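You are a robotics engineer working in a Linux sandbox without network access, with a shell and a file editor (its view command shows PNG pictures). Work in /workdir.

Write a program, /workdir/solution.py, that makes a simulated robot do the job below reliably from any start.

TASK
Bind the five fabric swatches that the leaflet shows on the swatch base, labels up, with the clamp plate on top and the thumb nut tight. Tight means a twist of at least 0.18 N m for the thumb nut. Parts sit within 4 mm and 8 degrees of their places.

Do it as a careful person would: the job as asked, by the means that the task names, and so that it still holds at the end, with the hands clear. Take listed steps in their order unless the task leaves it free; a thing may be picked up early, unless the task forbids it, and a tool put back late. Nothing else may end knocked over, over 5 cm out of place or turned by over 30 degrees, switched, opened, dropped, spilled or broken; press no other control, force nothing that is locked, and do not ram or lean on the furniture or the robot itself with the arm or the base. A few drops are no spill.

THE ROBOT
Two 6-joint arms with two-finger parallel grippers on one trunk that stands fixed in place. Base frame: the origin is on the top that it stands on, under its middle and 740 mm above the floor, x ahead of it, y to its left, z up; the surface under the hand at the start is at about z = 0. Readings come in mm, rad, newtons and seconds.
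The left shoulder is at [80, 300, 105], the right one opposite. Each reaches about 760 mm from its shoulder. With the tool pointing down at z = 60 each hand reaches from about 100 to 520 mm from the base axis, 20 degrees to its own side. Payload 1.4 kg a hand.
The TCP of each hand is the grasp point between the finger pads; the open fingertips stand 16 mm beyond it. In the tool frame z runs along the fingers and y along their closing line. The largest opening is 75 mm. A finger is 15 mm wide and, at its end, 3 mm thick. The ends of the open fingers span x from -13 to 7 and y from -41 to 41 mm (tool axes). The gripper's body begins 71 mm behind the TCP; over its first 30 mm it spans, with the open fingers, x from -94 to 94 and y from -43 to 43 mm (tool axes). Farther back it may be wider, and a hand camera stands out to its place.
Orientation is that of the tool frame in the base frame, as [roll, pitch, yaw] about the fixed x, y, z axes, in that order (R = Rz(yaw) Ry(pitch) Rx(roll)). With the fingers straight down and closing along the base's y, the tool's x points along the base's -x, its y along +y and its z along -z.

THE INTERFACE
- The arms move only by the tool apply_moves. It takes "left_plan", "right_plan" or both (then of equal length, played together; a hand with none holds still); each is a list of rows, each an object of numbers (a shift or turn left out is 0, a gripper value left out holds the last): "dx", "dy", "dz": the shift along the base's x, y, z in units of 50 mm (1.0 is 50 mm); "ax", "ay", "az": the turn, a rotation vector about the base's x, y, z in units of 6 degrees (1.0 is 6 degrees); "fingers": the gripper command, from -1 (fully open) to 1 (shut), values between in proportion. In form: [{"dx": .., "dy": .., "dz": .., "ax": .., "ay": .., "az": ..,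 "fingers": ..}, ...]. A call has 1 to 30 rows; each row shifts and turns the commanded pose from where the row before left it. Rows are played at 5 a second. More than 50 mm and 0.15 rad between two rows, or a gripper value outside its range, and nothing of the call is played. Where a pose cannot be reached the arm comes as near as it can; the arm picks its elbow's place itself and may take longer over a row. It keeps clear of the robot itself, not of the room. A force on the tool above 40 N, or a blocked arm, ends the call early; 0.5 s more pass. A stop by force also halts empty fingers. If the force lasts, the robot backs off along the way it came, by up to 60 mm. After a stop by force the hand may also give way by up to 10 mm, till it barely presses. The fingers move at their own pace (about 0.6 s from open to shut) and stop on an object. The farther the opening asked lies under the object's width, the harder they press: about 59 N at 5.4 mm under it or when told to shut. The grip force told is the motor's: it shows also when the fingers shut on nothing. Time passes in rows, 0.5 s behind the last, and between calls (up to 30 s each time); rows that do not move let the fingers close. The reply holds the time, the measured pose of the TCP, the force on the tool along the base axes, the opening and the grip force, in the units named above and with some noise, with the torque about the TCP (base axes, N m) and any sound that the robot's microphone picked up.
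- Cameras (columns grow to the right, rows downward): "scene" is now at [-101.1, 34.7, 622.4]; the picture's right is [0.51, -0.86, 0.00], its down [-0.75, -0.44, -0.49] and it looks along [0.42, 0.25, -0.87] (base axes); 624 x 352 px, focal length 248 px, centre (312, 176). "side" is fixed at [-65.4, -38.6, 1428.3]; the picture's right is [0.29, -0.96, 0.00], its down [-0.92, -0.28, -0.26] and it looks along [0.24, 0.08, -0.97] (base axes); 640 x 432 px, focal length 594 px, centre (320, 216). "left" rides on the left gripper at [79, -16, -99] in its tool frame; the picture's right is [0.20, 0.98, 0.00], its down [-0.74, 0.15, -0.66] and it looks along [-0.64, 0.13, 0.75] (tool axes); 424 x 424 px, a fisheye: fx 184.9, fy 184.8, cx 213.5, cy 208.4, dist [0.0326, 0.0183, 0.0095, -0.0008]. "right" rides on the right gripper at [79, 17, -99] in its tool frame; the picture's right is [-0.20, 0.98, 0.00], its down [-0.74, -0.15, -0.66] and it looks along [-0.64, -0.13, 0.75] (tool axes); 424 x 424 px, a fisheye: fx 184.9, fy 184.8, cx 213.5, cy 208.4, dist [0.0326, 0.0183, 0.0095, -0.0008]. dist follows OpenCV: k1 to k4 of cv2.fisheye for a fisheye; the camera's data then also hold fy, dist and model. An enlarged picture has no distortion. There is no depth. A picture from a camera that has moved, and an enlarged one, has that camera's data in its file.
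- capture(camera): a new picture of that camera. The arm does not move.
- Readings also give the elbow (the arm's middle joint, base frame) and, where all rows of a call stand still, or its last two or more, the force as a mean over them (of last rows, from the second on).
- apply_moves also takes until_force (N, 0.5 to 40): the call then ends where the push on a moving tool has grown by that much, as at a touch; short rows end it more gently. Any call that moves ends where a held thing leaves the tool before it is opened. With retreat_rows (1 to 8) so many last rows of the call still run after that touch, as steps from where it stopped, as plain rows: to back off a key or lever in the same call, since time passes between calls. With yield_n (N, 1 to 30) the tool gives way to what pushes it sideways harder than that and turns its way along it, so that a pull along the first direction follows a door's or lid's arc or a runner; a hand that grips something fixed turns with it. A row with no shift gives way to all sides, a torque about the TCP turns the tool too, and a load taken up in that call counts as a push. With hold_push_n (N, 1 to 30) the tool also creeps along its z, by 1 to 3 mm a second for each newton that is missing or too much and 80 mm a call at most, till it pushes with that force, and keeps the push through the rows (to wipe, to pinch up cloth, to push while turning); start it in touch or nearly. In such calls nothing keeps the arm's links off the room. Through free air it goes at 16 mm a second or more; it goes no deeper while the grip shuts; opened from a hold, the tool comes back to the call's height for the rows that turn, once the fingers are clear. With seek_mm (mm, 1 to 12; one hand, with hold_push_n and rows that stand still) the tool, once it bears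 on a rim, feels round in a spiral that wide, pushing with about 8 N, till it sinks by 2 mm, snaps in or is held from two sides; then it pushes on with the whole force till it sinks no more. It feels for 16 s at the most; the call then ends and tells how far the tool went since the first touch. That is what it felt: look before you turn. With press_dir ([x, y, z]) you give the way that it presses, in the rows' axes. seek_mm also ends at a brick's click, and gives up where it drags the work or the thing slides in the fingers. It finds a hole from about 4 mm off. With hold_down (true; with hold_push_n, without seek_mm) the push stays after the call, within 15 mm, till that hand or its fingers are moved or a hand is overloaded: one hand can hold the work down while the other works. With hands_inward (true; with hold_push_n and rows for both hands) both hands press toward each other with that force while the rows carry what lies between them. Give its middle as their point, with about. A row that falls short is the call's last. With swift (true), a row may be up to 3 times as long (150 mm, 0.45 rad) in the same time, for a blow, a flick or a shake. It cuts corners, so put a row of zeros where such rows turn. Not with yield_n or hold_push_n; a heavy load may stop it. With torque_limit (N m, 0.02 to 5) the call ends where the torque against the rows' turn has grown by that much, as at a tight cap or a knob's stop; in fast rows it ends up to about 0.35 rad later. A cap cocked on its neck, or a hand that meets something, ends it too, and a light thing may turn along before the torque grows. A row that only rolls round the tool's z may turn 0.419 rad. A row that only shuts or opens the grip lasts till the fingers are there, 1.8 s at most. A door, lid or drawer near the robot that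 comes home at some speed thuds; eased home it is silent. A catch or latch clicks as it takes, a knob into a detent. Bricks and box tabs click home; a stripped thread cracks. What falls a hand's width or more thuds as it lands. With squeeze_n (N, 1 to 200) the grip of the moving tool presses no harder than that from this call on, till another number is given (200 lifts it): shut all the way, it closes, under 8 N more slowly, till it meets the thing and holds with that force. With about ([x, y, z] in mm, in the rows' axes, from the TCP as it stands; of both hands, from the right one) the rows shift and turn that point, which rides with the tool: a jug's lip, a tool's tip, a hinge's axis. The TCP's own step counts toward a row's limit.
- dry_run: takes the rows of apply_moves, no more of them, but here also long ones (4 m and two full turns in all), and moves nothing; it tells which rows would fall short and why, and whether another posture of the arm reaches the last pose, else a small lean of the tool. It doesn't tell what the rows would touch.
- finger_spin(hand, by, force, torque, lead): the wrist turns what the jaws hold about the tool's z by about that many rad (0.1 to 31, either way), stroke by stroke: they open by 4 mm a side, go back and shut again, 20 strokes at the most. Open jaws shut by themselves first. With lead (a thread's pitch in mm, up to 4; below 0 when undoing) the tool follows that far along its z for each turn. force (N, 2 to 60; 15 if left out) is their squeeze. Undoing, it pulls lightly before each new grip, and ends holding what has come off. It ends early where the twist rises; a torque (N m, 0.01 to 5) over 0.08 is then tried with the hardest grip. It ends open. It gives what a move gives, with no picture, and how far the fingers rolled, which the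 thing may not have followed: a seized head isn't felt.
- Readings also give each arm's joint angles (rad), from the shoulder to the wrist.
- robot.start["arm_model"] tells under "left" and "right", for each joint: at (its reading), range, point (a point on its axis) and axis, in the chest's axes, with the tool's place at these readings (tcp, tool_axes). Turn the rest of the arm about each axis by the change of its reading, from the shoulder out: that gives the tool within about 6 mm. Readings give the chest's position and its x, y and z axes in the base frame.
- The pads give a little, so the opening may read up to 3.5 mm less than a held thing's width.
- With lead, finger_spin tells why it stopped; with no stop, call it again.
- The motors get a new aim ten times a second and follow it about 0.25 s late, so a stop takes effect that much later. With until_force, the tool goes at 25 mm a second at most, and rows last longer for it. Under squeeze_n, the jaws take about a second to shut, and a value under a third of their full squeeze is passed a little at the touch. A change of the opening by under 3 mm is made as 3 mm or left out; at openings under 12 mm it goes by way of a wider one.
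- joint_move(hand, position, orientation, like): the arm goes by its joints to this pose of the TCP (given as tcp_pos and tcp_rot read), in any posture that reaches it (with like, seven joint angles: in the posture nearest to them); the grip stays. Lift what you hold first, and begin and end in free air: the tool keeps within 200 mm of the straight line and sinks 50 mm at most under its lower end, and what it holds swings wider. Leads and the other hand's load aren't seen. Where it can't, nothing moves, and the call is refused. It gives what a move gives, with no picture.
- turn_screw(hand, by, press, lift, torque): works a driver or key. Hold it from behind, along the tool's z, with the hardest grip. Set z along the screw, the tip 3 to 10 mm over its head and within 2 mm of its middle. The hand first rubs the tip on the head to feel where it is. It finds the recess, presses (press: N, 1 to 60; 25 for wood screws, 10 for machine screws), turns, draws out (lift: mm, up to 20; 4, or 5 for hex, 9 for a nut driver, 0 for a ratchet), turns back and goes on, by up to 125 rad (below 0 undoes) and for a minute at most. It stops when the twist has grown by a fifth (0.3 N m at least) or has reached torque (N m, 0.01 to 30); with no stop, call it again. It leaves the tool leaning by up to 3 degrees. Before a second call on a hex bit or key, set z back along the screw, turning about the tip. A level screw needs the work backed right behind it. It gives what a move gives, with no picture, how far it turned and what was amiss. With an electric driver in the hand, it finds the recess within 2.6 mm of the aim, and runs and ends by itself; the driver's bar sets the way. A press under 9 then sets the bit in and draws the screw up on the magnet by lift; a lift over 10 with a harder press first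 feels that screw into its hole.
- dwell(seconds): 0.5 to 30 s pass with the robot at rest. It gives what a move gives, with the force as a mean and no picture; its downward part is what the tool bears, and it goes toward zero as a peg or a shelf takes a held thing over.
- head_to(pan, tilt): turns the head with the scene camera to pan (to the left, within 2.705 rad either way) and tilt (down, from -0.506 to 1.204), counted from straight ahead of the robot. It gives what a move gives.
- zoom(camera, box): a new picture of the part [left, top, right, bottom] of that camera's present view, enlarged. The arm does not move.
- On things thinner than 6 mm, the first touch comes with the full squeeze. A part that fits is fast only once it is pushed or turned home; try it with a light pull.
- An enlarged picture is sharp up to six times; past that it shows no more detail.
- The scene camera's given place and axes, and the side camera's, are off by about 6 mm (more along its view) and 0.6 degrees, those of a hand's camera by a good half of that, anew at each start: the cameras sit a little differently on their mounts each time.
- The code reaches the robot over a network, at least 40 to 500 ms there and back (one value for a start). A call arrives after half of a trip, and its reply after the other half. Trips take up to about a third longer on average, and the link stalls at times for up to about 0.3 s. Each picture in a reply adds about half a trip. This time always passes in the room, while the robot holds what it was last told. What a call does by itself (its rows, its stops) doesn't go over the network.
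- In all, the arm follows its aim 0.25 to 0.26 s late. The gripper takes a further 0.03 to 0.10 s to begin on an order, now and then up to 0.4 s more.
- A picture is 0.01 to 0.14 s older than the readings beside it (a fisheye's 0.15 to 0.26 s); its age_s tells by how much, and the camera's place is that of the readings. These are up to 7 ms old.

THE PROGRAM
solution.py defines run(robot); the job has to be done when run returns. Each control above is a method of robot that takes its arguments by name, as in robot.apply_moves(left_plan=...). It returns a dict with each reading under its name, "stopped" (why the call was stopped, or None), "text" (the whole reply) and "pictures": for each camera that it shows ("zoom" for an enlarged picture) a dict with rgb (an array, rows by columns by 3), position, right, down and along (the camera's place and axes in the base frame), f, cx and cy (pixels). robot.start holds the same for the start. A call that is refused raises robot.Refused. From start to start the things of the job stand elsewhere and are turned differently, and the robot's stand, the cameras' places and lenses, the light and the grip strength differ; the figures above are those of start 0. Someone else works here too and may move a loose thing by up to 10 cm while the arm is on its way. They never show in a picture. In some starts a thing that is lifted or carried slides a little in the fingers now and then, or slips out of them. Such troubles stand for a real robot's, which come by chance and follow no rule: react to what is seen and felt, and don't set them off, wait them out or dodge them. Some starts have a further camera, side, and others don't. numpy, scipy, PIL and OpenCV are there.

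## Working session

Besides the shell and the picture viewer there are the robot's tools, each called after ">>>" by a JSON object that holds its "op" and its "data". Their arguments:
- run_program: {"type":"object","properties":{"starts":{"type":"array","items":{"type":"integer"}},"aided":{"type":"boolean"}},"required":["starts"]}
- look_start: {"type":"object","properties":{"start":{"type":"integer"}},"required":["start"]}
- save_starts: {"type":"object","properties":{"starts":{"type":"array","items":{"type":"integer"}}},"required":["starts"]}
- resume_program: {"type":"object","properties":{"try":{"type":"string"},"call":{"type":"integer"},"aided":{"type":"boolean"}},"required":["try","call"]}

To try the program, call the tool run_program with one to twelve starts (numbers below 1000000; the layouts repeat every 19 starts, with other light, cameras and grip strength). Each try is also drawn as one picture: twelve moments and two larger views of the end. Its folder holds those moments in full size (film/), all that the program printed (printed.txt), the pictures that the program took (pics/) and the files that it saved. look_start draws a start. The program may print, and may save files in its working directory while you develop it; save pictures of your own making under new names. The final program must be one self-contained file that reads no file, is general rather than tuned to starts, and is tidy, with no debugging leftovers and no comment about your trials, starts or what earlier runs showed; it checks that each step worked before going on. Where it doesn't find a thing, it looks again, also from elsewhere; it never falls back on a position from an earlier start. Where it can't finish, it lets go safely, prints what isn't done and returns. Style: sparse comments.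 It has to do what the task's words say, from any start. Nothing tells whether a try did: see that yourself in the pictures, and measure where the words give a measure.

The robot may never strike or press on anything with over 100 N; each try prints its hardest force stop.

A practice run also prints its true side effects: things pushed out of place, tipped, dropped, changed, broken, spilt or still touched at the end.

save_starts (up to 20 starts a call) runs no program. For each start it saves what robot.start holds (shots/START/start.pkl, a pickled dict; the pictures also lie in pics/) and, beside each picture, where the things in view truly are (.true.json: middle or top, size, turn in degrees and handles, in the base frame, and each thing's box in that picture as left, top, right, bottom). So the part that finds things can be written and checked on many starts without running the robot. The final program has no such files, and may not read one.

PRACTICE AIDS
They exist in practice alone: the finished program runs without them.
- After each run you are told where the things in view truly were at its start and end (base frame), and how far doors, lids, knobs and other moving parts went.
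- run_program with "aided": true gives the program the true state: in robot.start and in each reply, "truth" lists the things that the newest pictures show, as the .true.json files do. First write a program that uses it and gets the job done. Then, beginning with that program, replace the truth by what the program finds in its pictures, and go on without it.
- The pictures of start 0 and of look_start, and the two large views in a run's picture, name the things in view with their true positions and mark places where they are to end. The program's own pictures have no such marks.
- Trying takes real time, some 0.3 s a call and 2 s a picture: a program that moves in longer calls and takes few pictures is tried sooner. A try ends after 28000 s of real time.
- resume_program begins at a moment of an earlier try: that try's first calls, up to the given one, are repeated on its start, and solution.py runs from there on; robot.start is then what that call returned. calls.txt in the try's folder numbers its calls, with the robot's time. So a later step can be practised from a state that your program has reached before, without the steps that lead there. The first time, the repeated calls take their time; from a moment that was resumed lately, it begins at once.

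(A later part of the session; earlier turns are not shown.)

View /workdir/tmp/a.png

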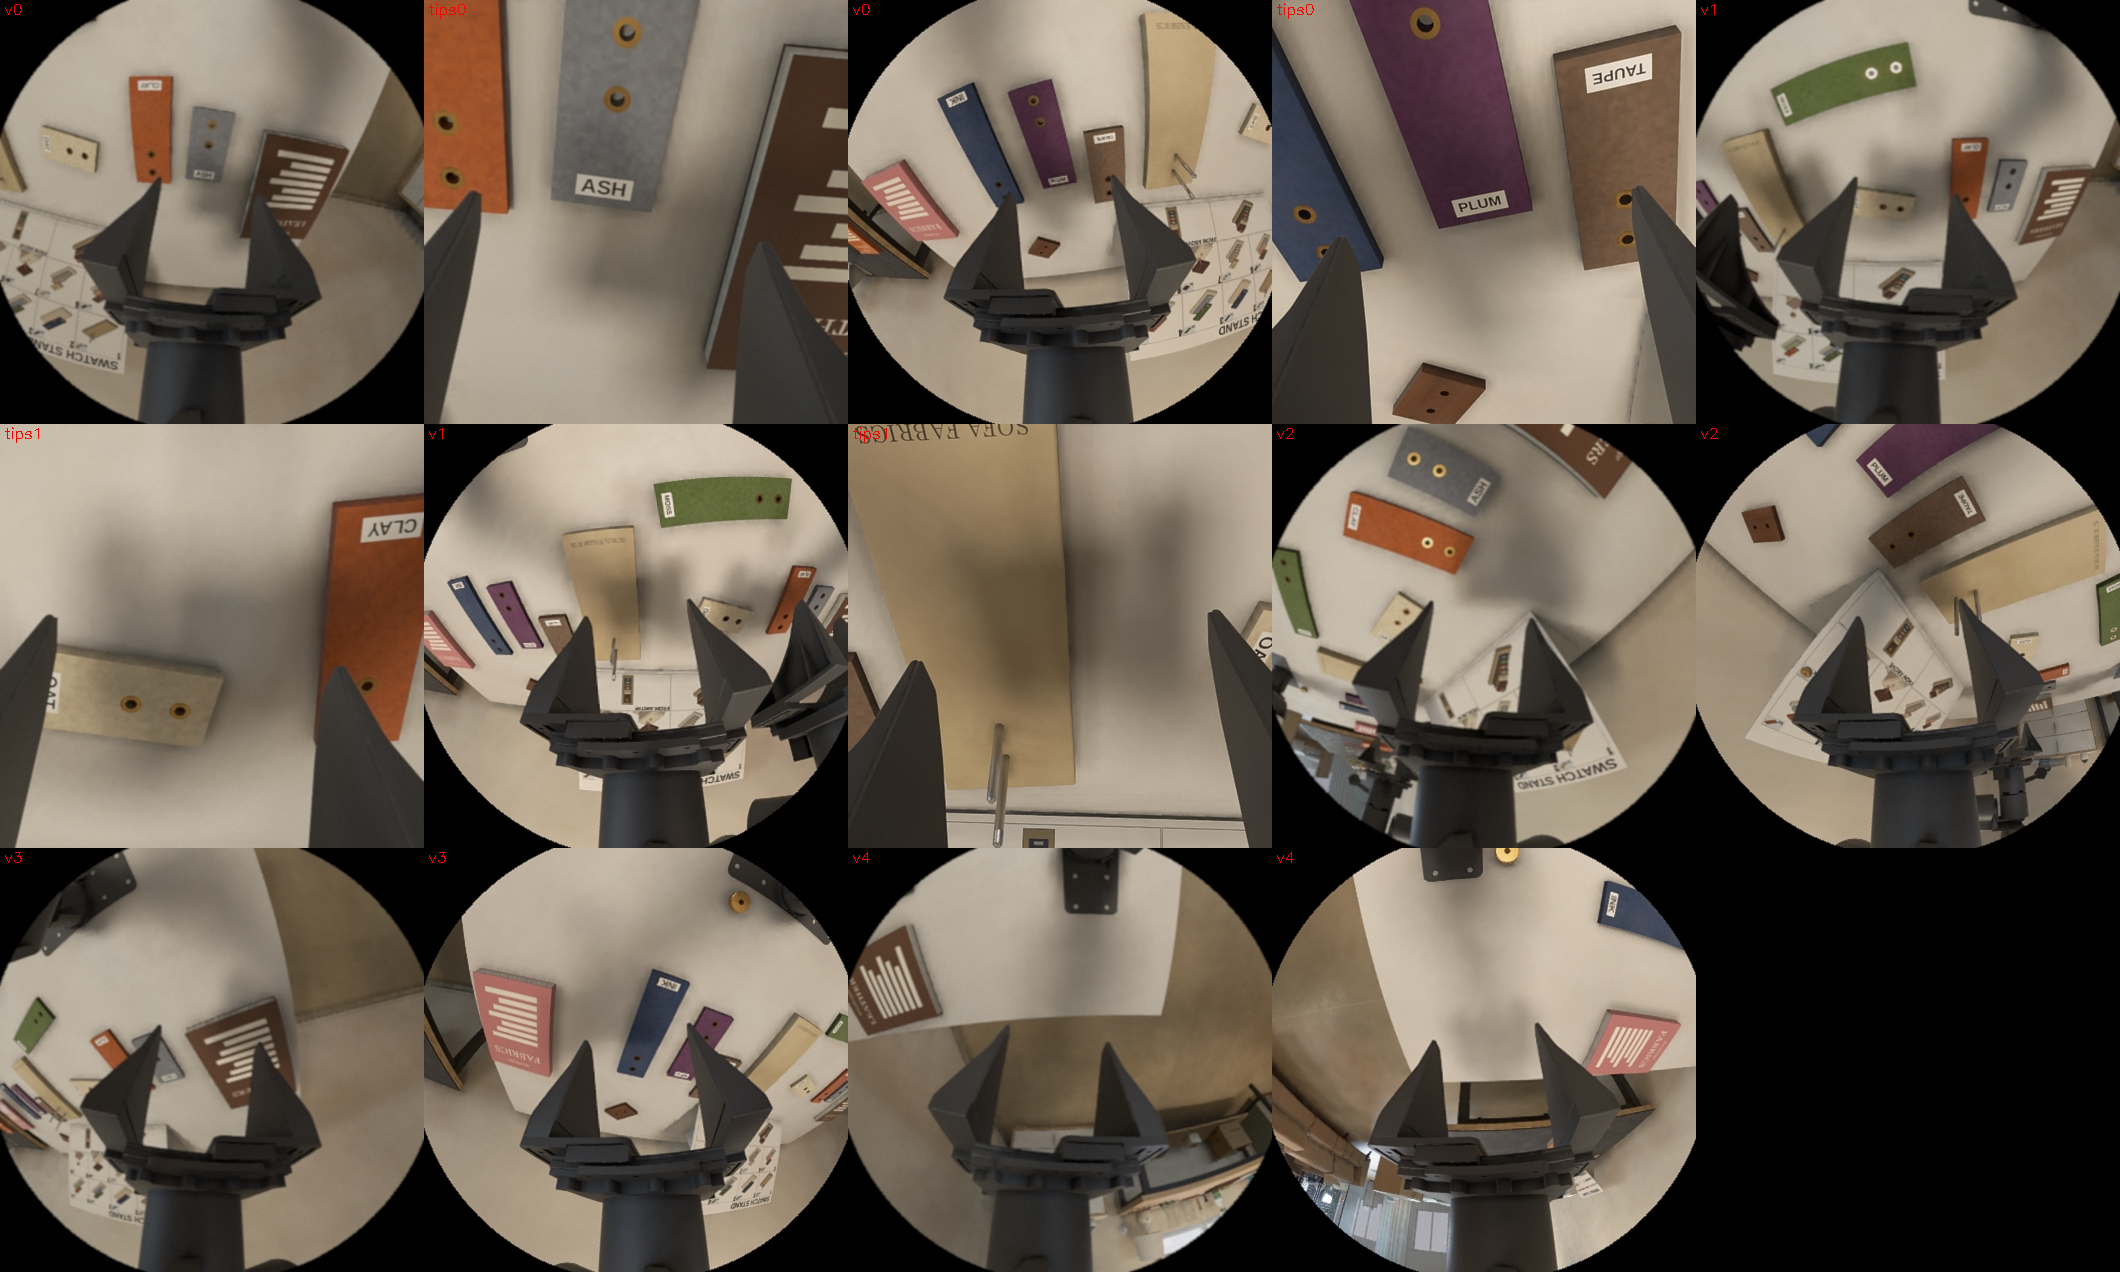

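View /workdir/tmp/b.png

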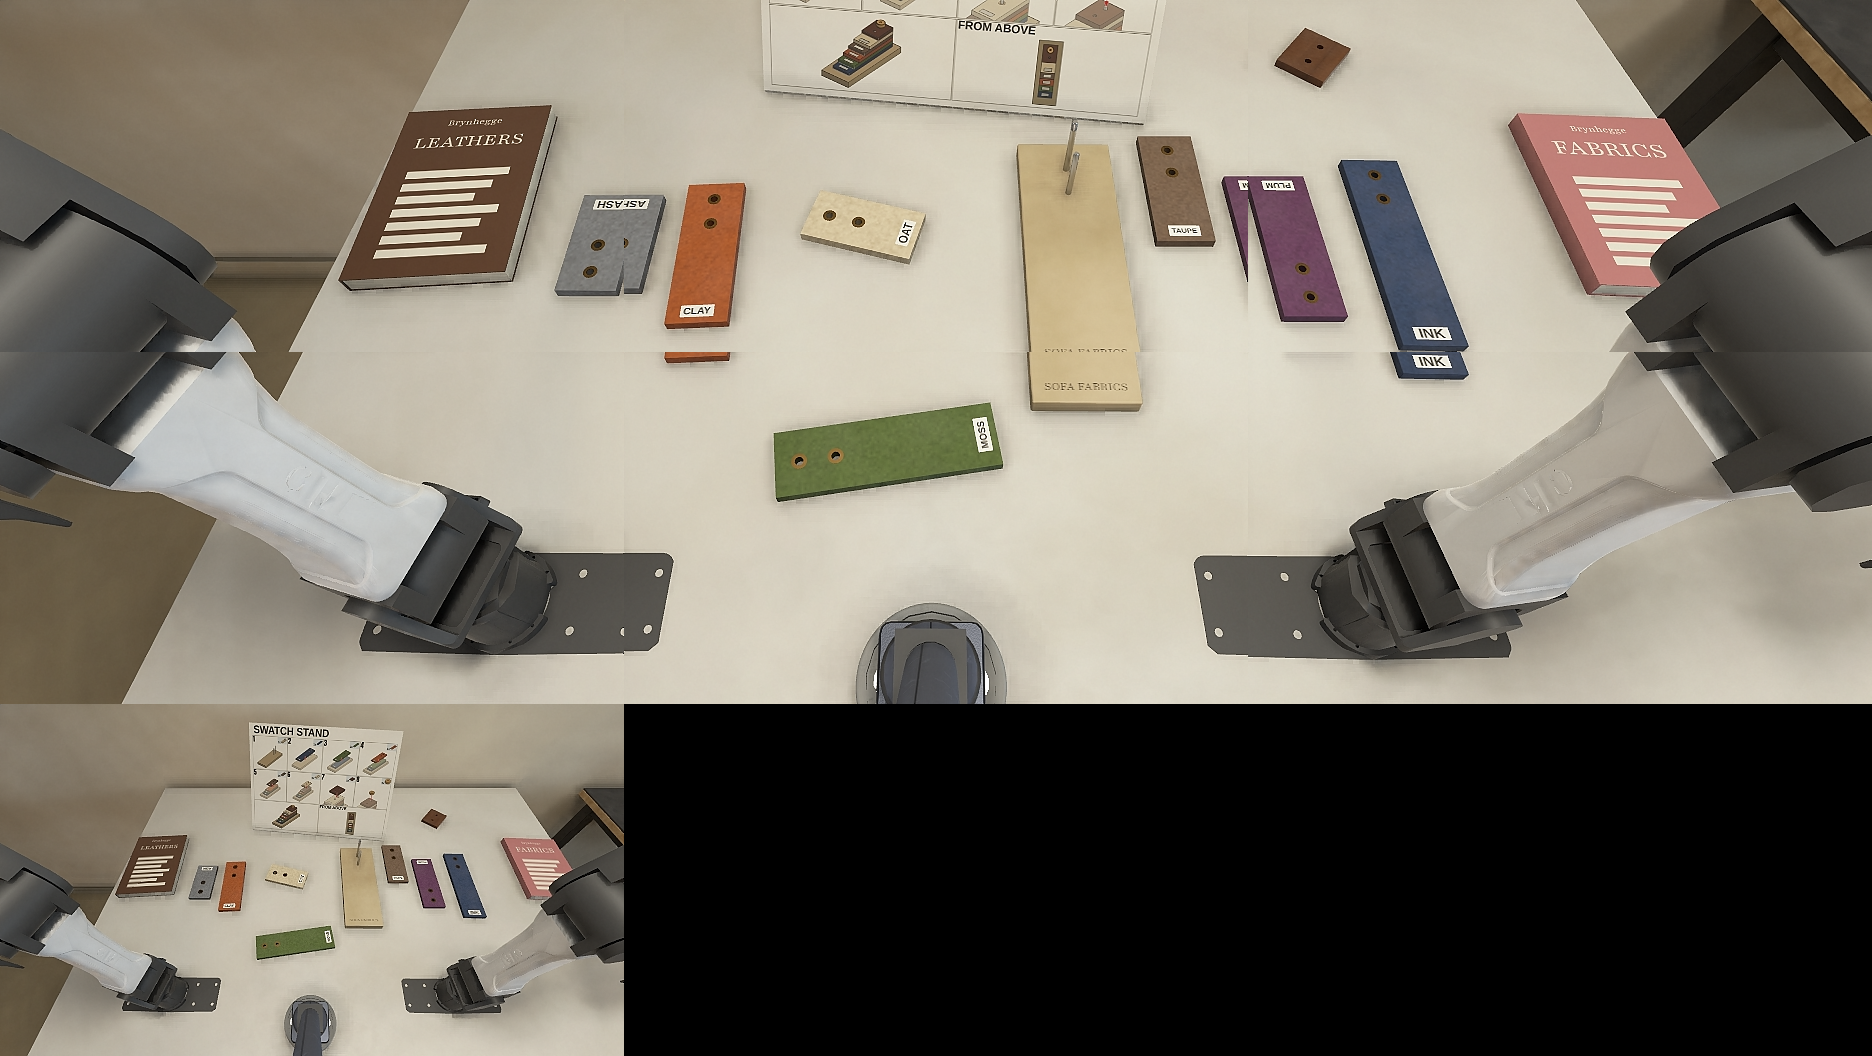

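>>> {"op": "run_program", "data": {"starts": [29,30,31,32,33,34,35,36,37], "aided": true}}

```text
start 29: the program ran to its end; ended at 18 s after 27 calls; force stops 0; side effects: none; picture: runs/008_start29/film.png
truly, at the start (base frame, mm): swatch base middle [344.0, 130.0, 44.0], turned -87.0 degrees; blue swatch middle [360.0, -193.0, 5.0], turned -89.0 degrees; green swatch middle [354.0, 230.0, 5.0], turned 90.0 degrees; orange swatch middle [206.0, 337.0, 5.0], turned -108.0 degrees; brown swatch middle [408.0, -30.0, 5.0], turned -86.0 degrees; cream swatch middle [440.0, 332.0, 5.0], turned 70.0 degrees; clamp plate middle [349.0, -308.0, 5.0], turned -144.0 degrees; thumb nut middle [566.0, -271.0, 7.0], turned 126.0 degrees; pink catalogue middle [404.0, -455.0, 9.0], turned -93.0 degrees; purple swatch middle [354.0, -120.0, 5.0], turned 90.0 degrees; grey swatch middle [354.0, 500.0, 5.0], turned 90.0 degrees; leaflet middle [623.0, -7.0, 133.0], turned -86.0 degrees; brown catalogue middle [414.0, 655.0, 9.0], turned -86.0 degrees
truly, at the end (base frame, mm): swatch base middle [344.0, 130.0, 44.0], turned -87.0 degrees; blue swatch middle [360.0, -193.0, 5.0], turned -89.0 degrees; green swatch middle [354.0, 230.0, 5.0], turned 90.0 degrees; orange swatch middle [206.0, 337.0, 5.0], turned -108.0 degrees; brown swatch middle [408.0, -30.0, 5.0], turned -86.0 degrees; cream swatch middle [440.0, 332.0, 5.0], turned 70.0 degrees; clamp plate middle [349.0, -308.0, 5.0], turned -144.0 degrees; thumb nut middle [566.0, -271.0, 7.0], turned 126.0 degrees; grey swatch middle [354.0, 500.0, 5.0], turned 90.0 degrees; pink catalogue middle [404.0, -455.0, 9.0], turned -93.0 degrees; brown catalogue middle [414.0, 655.0, 9.0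], turned -86.0 degrees

start 30: the program ran to its end; ended at 18 s after 27 calls; force stops 0; side effects: none; picture: runs/008_start30/film.png
truly, at the start (base frame, mm): swatch base middle [370.0, 115.0, 44.0], turned -91.0 degrees; blue swatch middle [510.0, -254.0, 5.0], turned -63.0 degrees; green swatch middle [270.0, 222.0, 5.0], turned -82.0 degrees; orange swatch middle [353.0, 417.0, 5.0], turned -88.0 degrees; brown swatch middle [356.0, -20.0, 5.0], turned -99.0 degrees; cream swatch middle [410.0, 331.0, 5.0], turned -90.0 degrees; clamp plate middle [334.0, -308.0, 5.0], turned -32.0 degrees; thumb nut middle [232.0, -228.0, 7.0], turned -37.0 degrees; pink catalogue middle [404.0, -455.0, 9.0], turned -93.0 degrees; purple swatch middle [354.0, -120.0, 5.0], turned 90.0 degrees; grey swatch middle [354.0, 500.0, 5.0], turned 90.0 degrees; leaflet middle [634.0, 84.0, 133.0], turned -96.0 degrees; brown catalogue middle [414.0, 655.0, 9.0], turned -86.0 degrees
truly, at the end (base frame, mm): swatch base middle [370.0, 115.0, 44.0], turned -91.0 degrees; blue swatch middle [510.0, -254.0, 5.0], turned -63.0 degrees; green swatch middle [270.0, 222.0, 5.0], turned -82.0 degrees; orange swatch middle [353.0, 417.0, 5.0], turned -88.0 degrees; brown swatch middle [356.0, -20.0, 5.0], turned -99.0 degrees; cream swatch middle [410.0, 331.0, 5.0], turned -90.0 degrees; clamp plate middle [334.0, -308.0, 5.0], turned -32.0 degrees; thumb nut middle [232.0, -228.0, 7.0], turned -37.0 degrees; grey swatch middle [354.0, 500.0, 5.0], turned 90.0 degrees; pink catalogue middle [404.0, -455.0, 9.0], turned -93.0 degrees; brown catalogue middle [414.0, 655.0, 9.0], turned -86.0 degrees

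start 31: the program ran to its end; ended at 26 s after 27 calls; force stops 0; side effects: none; picture: runs/008_start31/film.png
truly, at the start (base frame, mm): swatch base middle [348.0, 150.0, 44.0], turned -95.0 degrees; blue swatch middle [439.0, -160.0, 5.0], turned 92.0 degrees; green swatch middle [299.0, 273.0, 5.0], turned 94.0 degrees; orange swatch middle [334.0, 461.0, 5.0], turned -91.0 degrees; brown swatch middle [288.0, 17.0, 5.0], turned -76.0 degrees; cream swatch middle [392.0, 365.0, 5.0], turned 81.0 degrees; clamp plate middle [212.0, -222.0, 5.0], turned 25.0 degrees; thumb nut middle [146.0, -101.0, 7.0], turned -67.0 degrees; pink catalogue middle [404.0, -405.0, 9.0], turned -93.0 degrees; leaflet middle [635.0, 238.0, 133.0], turned -89.0 degrees; purple swatch middle [354.0, -70.0, 5.0], turned 90.0 degrees; grey swatch middle [354.0, 550.0, 5.0], turned 90.0 degrees; brown catalogue middle [414.0, 705.0, 9.0], turned -86.0 degrees
truly, at the end (base frame, mm): swatch base middle [348.0, 150.0, 44.0], turned -95.0 degrees; blue swatch middle [439.0, -160.0, 5.0], turned 92.0 degrees; green swatch middle [299.0, 273.0, 5.0], turned 94.0 degrees; orange swatch middle [334.0, 461.0, 5.0], turned -91.0 degrees; brown swatch middle [288.0, 17.0, 5.0], turned -76.0 degrees; cream swatch middle [392.0, 365.0, 5.0], turned 81.0 degrees; clamp plate middle [212.0, -222.0, 5.0], turned 25.0 degrees; thumb nut middle [146.0, -101.0, 7.0], turned -67.0 degrees; grey swatch middle [354.0, 550.0, 5.0], turned 90.0 degrees; pink catalogue middle [404.0, -405.0, 9.0], turned -93.0 degrees; brown catalogue middle [414.0, 705.0, 9.0], turned -86.0 degrees

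start 32: the program ran to its end; ended at 20 s after 27 calls; force stops 0; side effects: none; picture: runs/008_start32/film.png
truly, at the start (base frame, mm): swatch base middle [364.0, 106.0, 44.0], turned -74.0 degrees; blue swatch middle [366.0, -199.0, 5.0], turned -94.0 degrees; green swatch middle [284.0, 248.0, 5.0], turned 90.0 degrees; orange swatch middle [365.0, 406.0, 5.0], turned -89.0 degrees; brown swatch middle [348.0, -37.0, 5.0], turned 98.0 degrees; cream swatch middle [486.0, 270.0, 5.0], turned -69.0 degrees; clamp plate middle [339.0, -296.0, 5.0], turned 121.0 degrees; thumb nut middle [188.0, -45.0, 7.0], turned -137.0 degrees; pink catalogue middle [404.0, -455.0, 9.0], turned -93.0 degrees; purple swatch middle [354.0, -120.0, 5.0], turned 90.0 degrees; grey swatch middle [354.0, 500.0, 5.0], turned 90.0 degrees; leaflet middle [619.0, -31.0, 133.0], turned -89.0 degrees; brown catalogue middle [414.0, 655.0, 9.0], turned -86.0 degrees
truly, at the end (base frame, mm): swatch base middle [364.0, 106.0, 44.0], turned -74.0 degrees; blue swatch middle [366.0, -199.0, 5.0], turned -94.0 degrees; green swatch middle [284.0, 248.0, 5.0], turned 90.0 degrees; orange swatch middle [365.0, 406.0, 5.0], turned -89.0 degrees; brown swatch middle [348.0, -37.0, 5.0], turned 98.0 degrees; cream swatch middle [486.0, 270.0, 5.0], turned -69.0 degrees; clamp plate middle [339.0, -296.0, 5.0], turned 121.0 degrees; thumb nut middle [188.0, -45.0, 7.0], turned -137.0 degrees; grey swatch middle [354.0, 500.0, 5.0], turned 90.0 degrees; pink catalogue middle [404.0, -455.0, 9.0], turned -93.0 degrees; brown catalogue middle [414.0, 655.0, 9.0], turned -86.0 degrees

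start 33: the program ran to its end; ended at 18 s after 27 calls; force stops 0; side effects: none; picture: runs/008_start33/film.png
truly, at the start (base frame, mm): swatch base middle [353.0, 94.0, 44.0], turned -88.0 degrees; blue swatch middle [570.0, -245.0, 5.0], turned -15.0 degrees; green swatch middle [242.0, 232.0, 5.0], turned -82.0 degrees; orange swatch middle [281.0, 344.0, 5.0], turned -111.0 degrees; brown swatch middle [408.0, -21.0, 5.0], turned -87.0 degrees; cream swatch middle [444.0, 344.0, 5.0], turned -64.0 degrees; clamp plate middle [329.0, -245.0, 5.0], turned -177.0 degrees; thumb nut middle [254.0, -359.0, 7.0], turned -29.0 degrees; pink catalogue middle [404.0, -455.0, 9.0], turned -93.0 degrees; purple swatch middle [354.0, -120.0, 5.0], turned 90.0 degrees; grey swatch middle [354.0, 500.0, 5.0], turned 90.0 degrees; leaflet middle [641.0, 176.0, 133.0], turned -87.0 degrees; brown catalogue middle [414.0, 655.0, 9.0], turned -86.0 degrees
truly, at the end (base frame, mm): swatch base middle [398.0, 156.0, 44.0], turned -88.0 degrees; blue swatch middle [570.0, -245.0, 5.0], turned -15.0 degrees; green swatch middle [242.0, 232.0, 5.0], turned -82.0 degrees; orange swatch middle [281.0, 344.0, 5.0], turned -111.0 degrees; brown swatch middle [408.0, -21.0, 5.0], turned -87.0 degrees; cream swatch middle [444.0, 344.0, 5.0], turned -64.0 degrees; clamp plate middle [329.0, -245.0, 5.0], turned -177.0 degrees; thumb nut middle [254.0, -359.0, 7.0], turned -29.0 degrees; grey swatch middle [354.0, 500.0, 5.0], turned 90.0 degrees; pink catalogue middle [404.0, -455.0, 9.0], turned -93.0 degrees; brown catalogue middle [414.0, 655.0, 9.0], turned -86.0 degrees

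start 34: the program ran to its end; ended at 28 s after 27 calls; force stops 0; side effects: none; picture: runs/008_start34/film.png
truly, at the start (base frame, mm): swatch base middle [353.0, 191.0, 44.0], turned -81.0 degrees; blue swatch middle [390.0, -181.0, 5.0], turned -86.0 degrees; green swatch middle [334.0, 326.0, 5.0], turned -82.0 degrees; orange swatch middle [504.0, 483.0, 5.0], turned 87.0 degrees; brown swatch middle [213.0, 32.0, 5.0], turned -114.0 degrees; cream swatch middle [194.0, 470.0, 5.0], turned -100.0 degrees; clamp plate middle [555.0, -185.0, 5.0], turned 102.0 degrees; thumb nut middle [93.0, -21.0, 7.0], turned 175.0 degrees; pink catalogue middle [354.0, -405.0, 9.0], turned -93.0 degrees; leaflet middle [605.0, 189.0, 133.0], turned -90.0 degrees; purple swatch middle [304.0, -70.0, 5.0], turned 90.0 degrees; grey swatch middle [304.0, 550.0, 5.0], turned 90.0 degrees; brown catalogue middle [364.0, 705.0, 9.0], turned -86.0 degrees
truly, at the end (base frame, mm): swatch base middle [353.0, 191.0, 44.0], turned -81.0 degrees; blue swatch middle [390.0, -181.0, 5.0], turned -86.0 degrees; green swatch middle [334.0, 326.0, 5.0], turned -82.0 degrees; orange swatch middle [504.0, 483.0, 5.0], turned 87.0 degrees; brown swatch middle [213.0, 32.0, 5.0], turned -114.0 degrees; cream swatch middle [194.0, 470.0, 5.0], turned -100.0 degrees; clamp plate middle [555.0, -185.0, 5.0], turned 102.0 degrees; thumb nut middle [93.0, -21.0, 7.0], turned 175.0 degrees; grey swatch middle [304.0, 550.0, 5.0], turned 90.0 degrees; pink catalogue middle [354.0, -405.0, 9.0], turned -93.0 degrees; brown catalogue middle [364.0, 705.0, 9.0], turned -86.0 degrees

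start 35: the program ran to its end; ended at 23 s after 27 calls; force stops 0; side effects: none; picture: runs/008_start35/film.png
truly, at the start (base frame, mm): swatch base middle [389.0, -130.0, 44.0], turned -106.0 degrees; blue swatch middle [152.0, -548.0, 5.0], turned -142.0 degrees; green swatch middle [365.0, 24.0, 5.0], turned 97.0 degrees; orange swatch middle [437.0, 209.0, 5.0], turned -81.0 degrees; brown swatch middle [174.0, -212.0, 5.0], turned 25.0 degrees; cream swatch middle [275.0, 132.0, 5.0], turned -98.0 degrees; clamp plate middle [592.0, -387.0, 5.0], turned 71.0 degrees; thumb nut middle [331.0, -477.0, 7.0], turned -162.0 degrees; grey swatch middle [354.0, 300.0, 5.0], turned 90.0 degrees; purple swatch middle [354.0, -320.0, 5.0], turned 90.0 degrees; brown catalogue middle [414.0, 455.0, 9.0], turned -86.0 degrees; leaflet middle [658.0, -52.0, 133.0], turned -87.0 degrees; pink catalogue middle [404.0, -655.0, 9.0], turned -93.0 degrees
truly, at the end (base frame, mm): swatch base middle [318.0, -101.0, 44.0], turned -106.0 degrees; blue swatch middle [152.0, -548.0, 5.0], turned -142.0 degrees; green swatch middle [365.0, 24.0, 5.0], turned 97.0 degrees; orange swatch middle [437.0, 209.0, 5.0], turned -81.0 degrees; brown swatch middle [174.0, -212.0, 5.0], turned 25.0 degrees; cream swatch middle [275.0, 132.0, 5.0], turned -98.0 degrees; clamp plate middle [592.0, -387.0, 5.0], turned 71.0 degrees; thumb nut middle [331.0, -477.0, 7.0], turned -162.0 degrees; brown catalogue middle [414.0, 455.0, 9.0], turned -86.0 degrees; purple swatch middle [354.0, -320.0, 5.0], turned 90.0 degrees; pink catalogue middle [404.0, -655.0, 9.0], turned -93.0 degrees; grey swatch middle [354.0, 300.0, 5.0], turned 90.0 degrees

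start 36: the program ran to its end; ended at 20 s after 27 calls; force stops 0; side effects: none; picture: runs/008_start36/film.png
truly, at the start (base frame, mm): swatch base middle [401.0, -23.0, 44.0], turned 97.0 degrees; blue swatch middle [309.0, -298.0, 5.0], turned 92.0 degrees; green swatch middle [140.0, 60.0, 5.0], turned 171.0 degrees; orange swatch middle [268.0, 286.0, 5.0], turned -80.0 degrees; brown swatch middle [489.0, -247.0, 5.0], turned -170.0 degrees; cream swatch middle [368.0, 154.0, 5.0], turned 89.0 degrees; clamp plate middle [458.0, -405.0, 5.0], turned 123.0 degrees; thumb nut middle [181.0, -438.0, 7.0], turned -138.0 degrees; purple swatch middle [354.0, -220.0, 5.0], turned 90.0 degrees; grey swatch middle [354.0, 400.0, 5.0], turned 90.0 degrees; brown catalogue middle [414.0, 555.0, 9.0], turned -86.0 degrees; pink catalogue middle [404.0, -555.0, 9.0], turned -93.0 degrees; leaflet middle [666.0, 7.0, 133.0], turned -92.0 degrees
truly, at the end (base frame, mm): swatch base middle [401.0, -23.0, 44.0], turned 97.0 degrees; blue swatch middle [309.0, -298.0, 5.0], turned 92.0 degrees; green swatch middle [140.0, 60.0, 5.0], turned 171.0 degrees; orange swatch middle [268.0, 286.0, 5.0], turned -80.0 degrees; brown swatch middle [489.0, -247.0, 5.0], turned -170.0 degrees; cream swatch middle [368.0, 154.0, 5.0], turned 89.0 degrees; clamp plate middle [458.0, -405.0, 5.0], turned 123.0 degrees; thumb nut middle [181.0, -438.0, 7.0], turned -138.0 degrees; grey swatch middle [354.0, 400.0, 5.0], turned 90.0 degrees; brown catalogue middle [414.0, 555.0, 9.0], turned -86.0 degrees; pink catalogue middle [404.0, -555.0, 9.0], turned -93.0 degrees; purple swatch middle [354.0, -220.0, 5.0], turned 90.0 degrees

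start 37: the program ran to its end; ended at 34 s after 27 calls; force stops 0; side effects: none; picture: runs/008_start37/film.png
truly, at the start (base frame, mm): swatch base middle [282.0, 145.0, 44.0], turned -82.0 degrees; blue swatch middle [466.0, -196.0, 5.0], turned 93.0 degrees; green swatch middle [279.0, 294.0, 5.0], turned 91.0 degrees; orange swatch middle [428.0, 459.0, 5.0], turned 89.0 degrees; brown swatch middle [345.0, 20.0, 5.0], turned -98.0 degrees; cream swatch middle [275.0, 407.0, 5.0], turned -89.0 degrees; clamp plate middle [38.0, -121.0, 5.0], turned -26.0 degrees; thumb nut middle [310.0, -243.0, 7.0], turned 82.0 degrees; pink catalogue middle [354.0, -405.0, 9.0], turned -93.0 degrees; leaflet middle [552.0, 135.0, 133.0], turned -88.0 degrees; purple swatch middle [304.0, -70.0, 5.0], turned 90.0 degrees; grey swatch middle [304.0, 550.0, 5.0], turned 90.0 degrees; brown catalogue middle [364.0, 705.0, 9.0], turned -86.0 degrees
truly, at the end (base frame, mm): swatch base middle [282.0, 145.0, 44.0], turned -82.0 degrees; blue swatch middle [466.0, -196.0, 5.0], turned 93.0 degrees; green swatch middle [279.0, 294.0, 5.0], turned 91.0 degrees; orange swatch middle [428.0, 459.0, 5.0], turned 89.0 degrees; brown swatch middle [345.0, 20.0, 5.0], turned -98.0 degrees; cream swatch middle [275.0, 407.0, 5.0], turned -89.0 degrees; clamp plate middle [38.0, -121.0, 5.0], turned -26.0 degrees; thumb nut middle [310.0, -243.0, 7.0], turned 82.0 degrees; grey swatch middle [304.0, 550.0, 5.0], turned 90.0 degrees; pink catalogue middle [354.0, -405.0, 9.0], turned -93.0 degrees; brown catalogue middle [364.0, 705.0, 9.0], turned -86.0 degrees
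```

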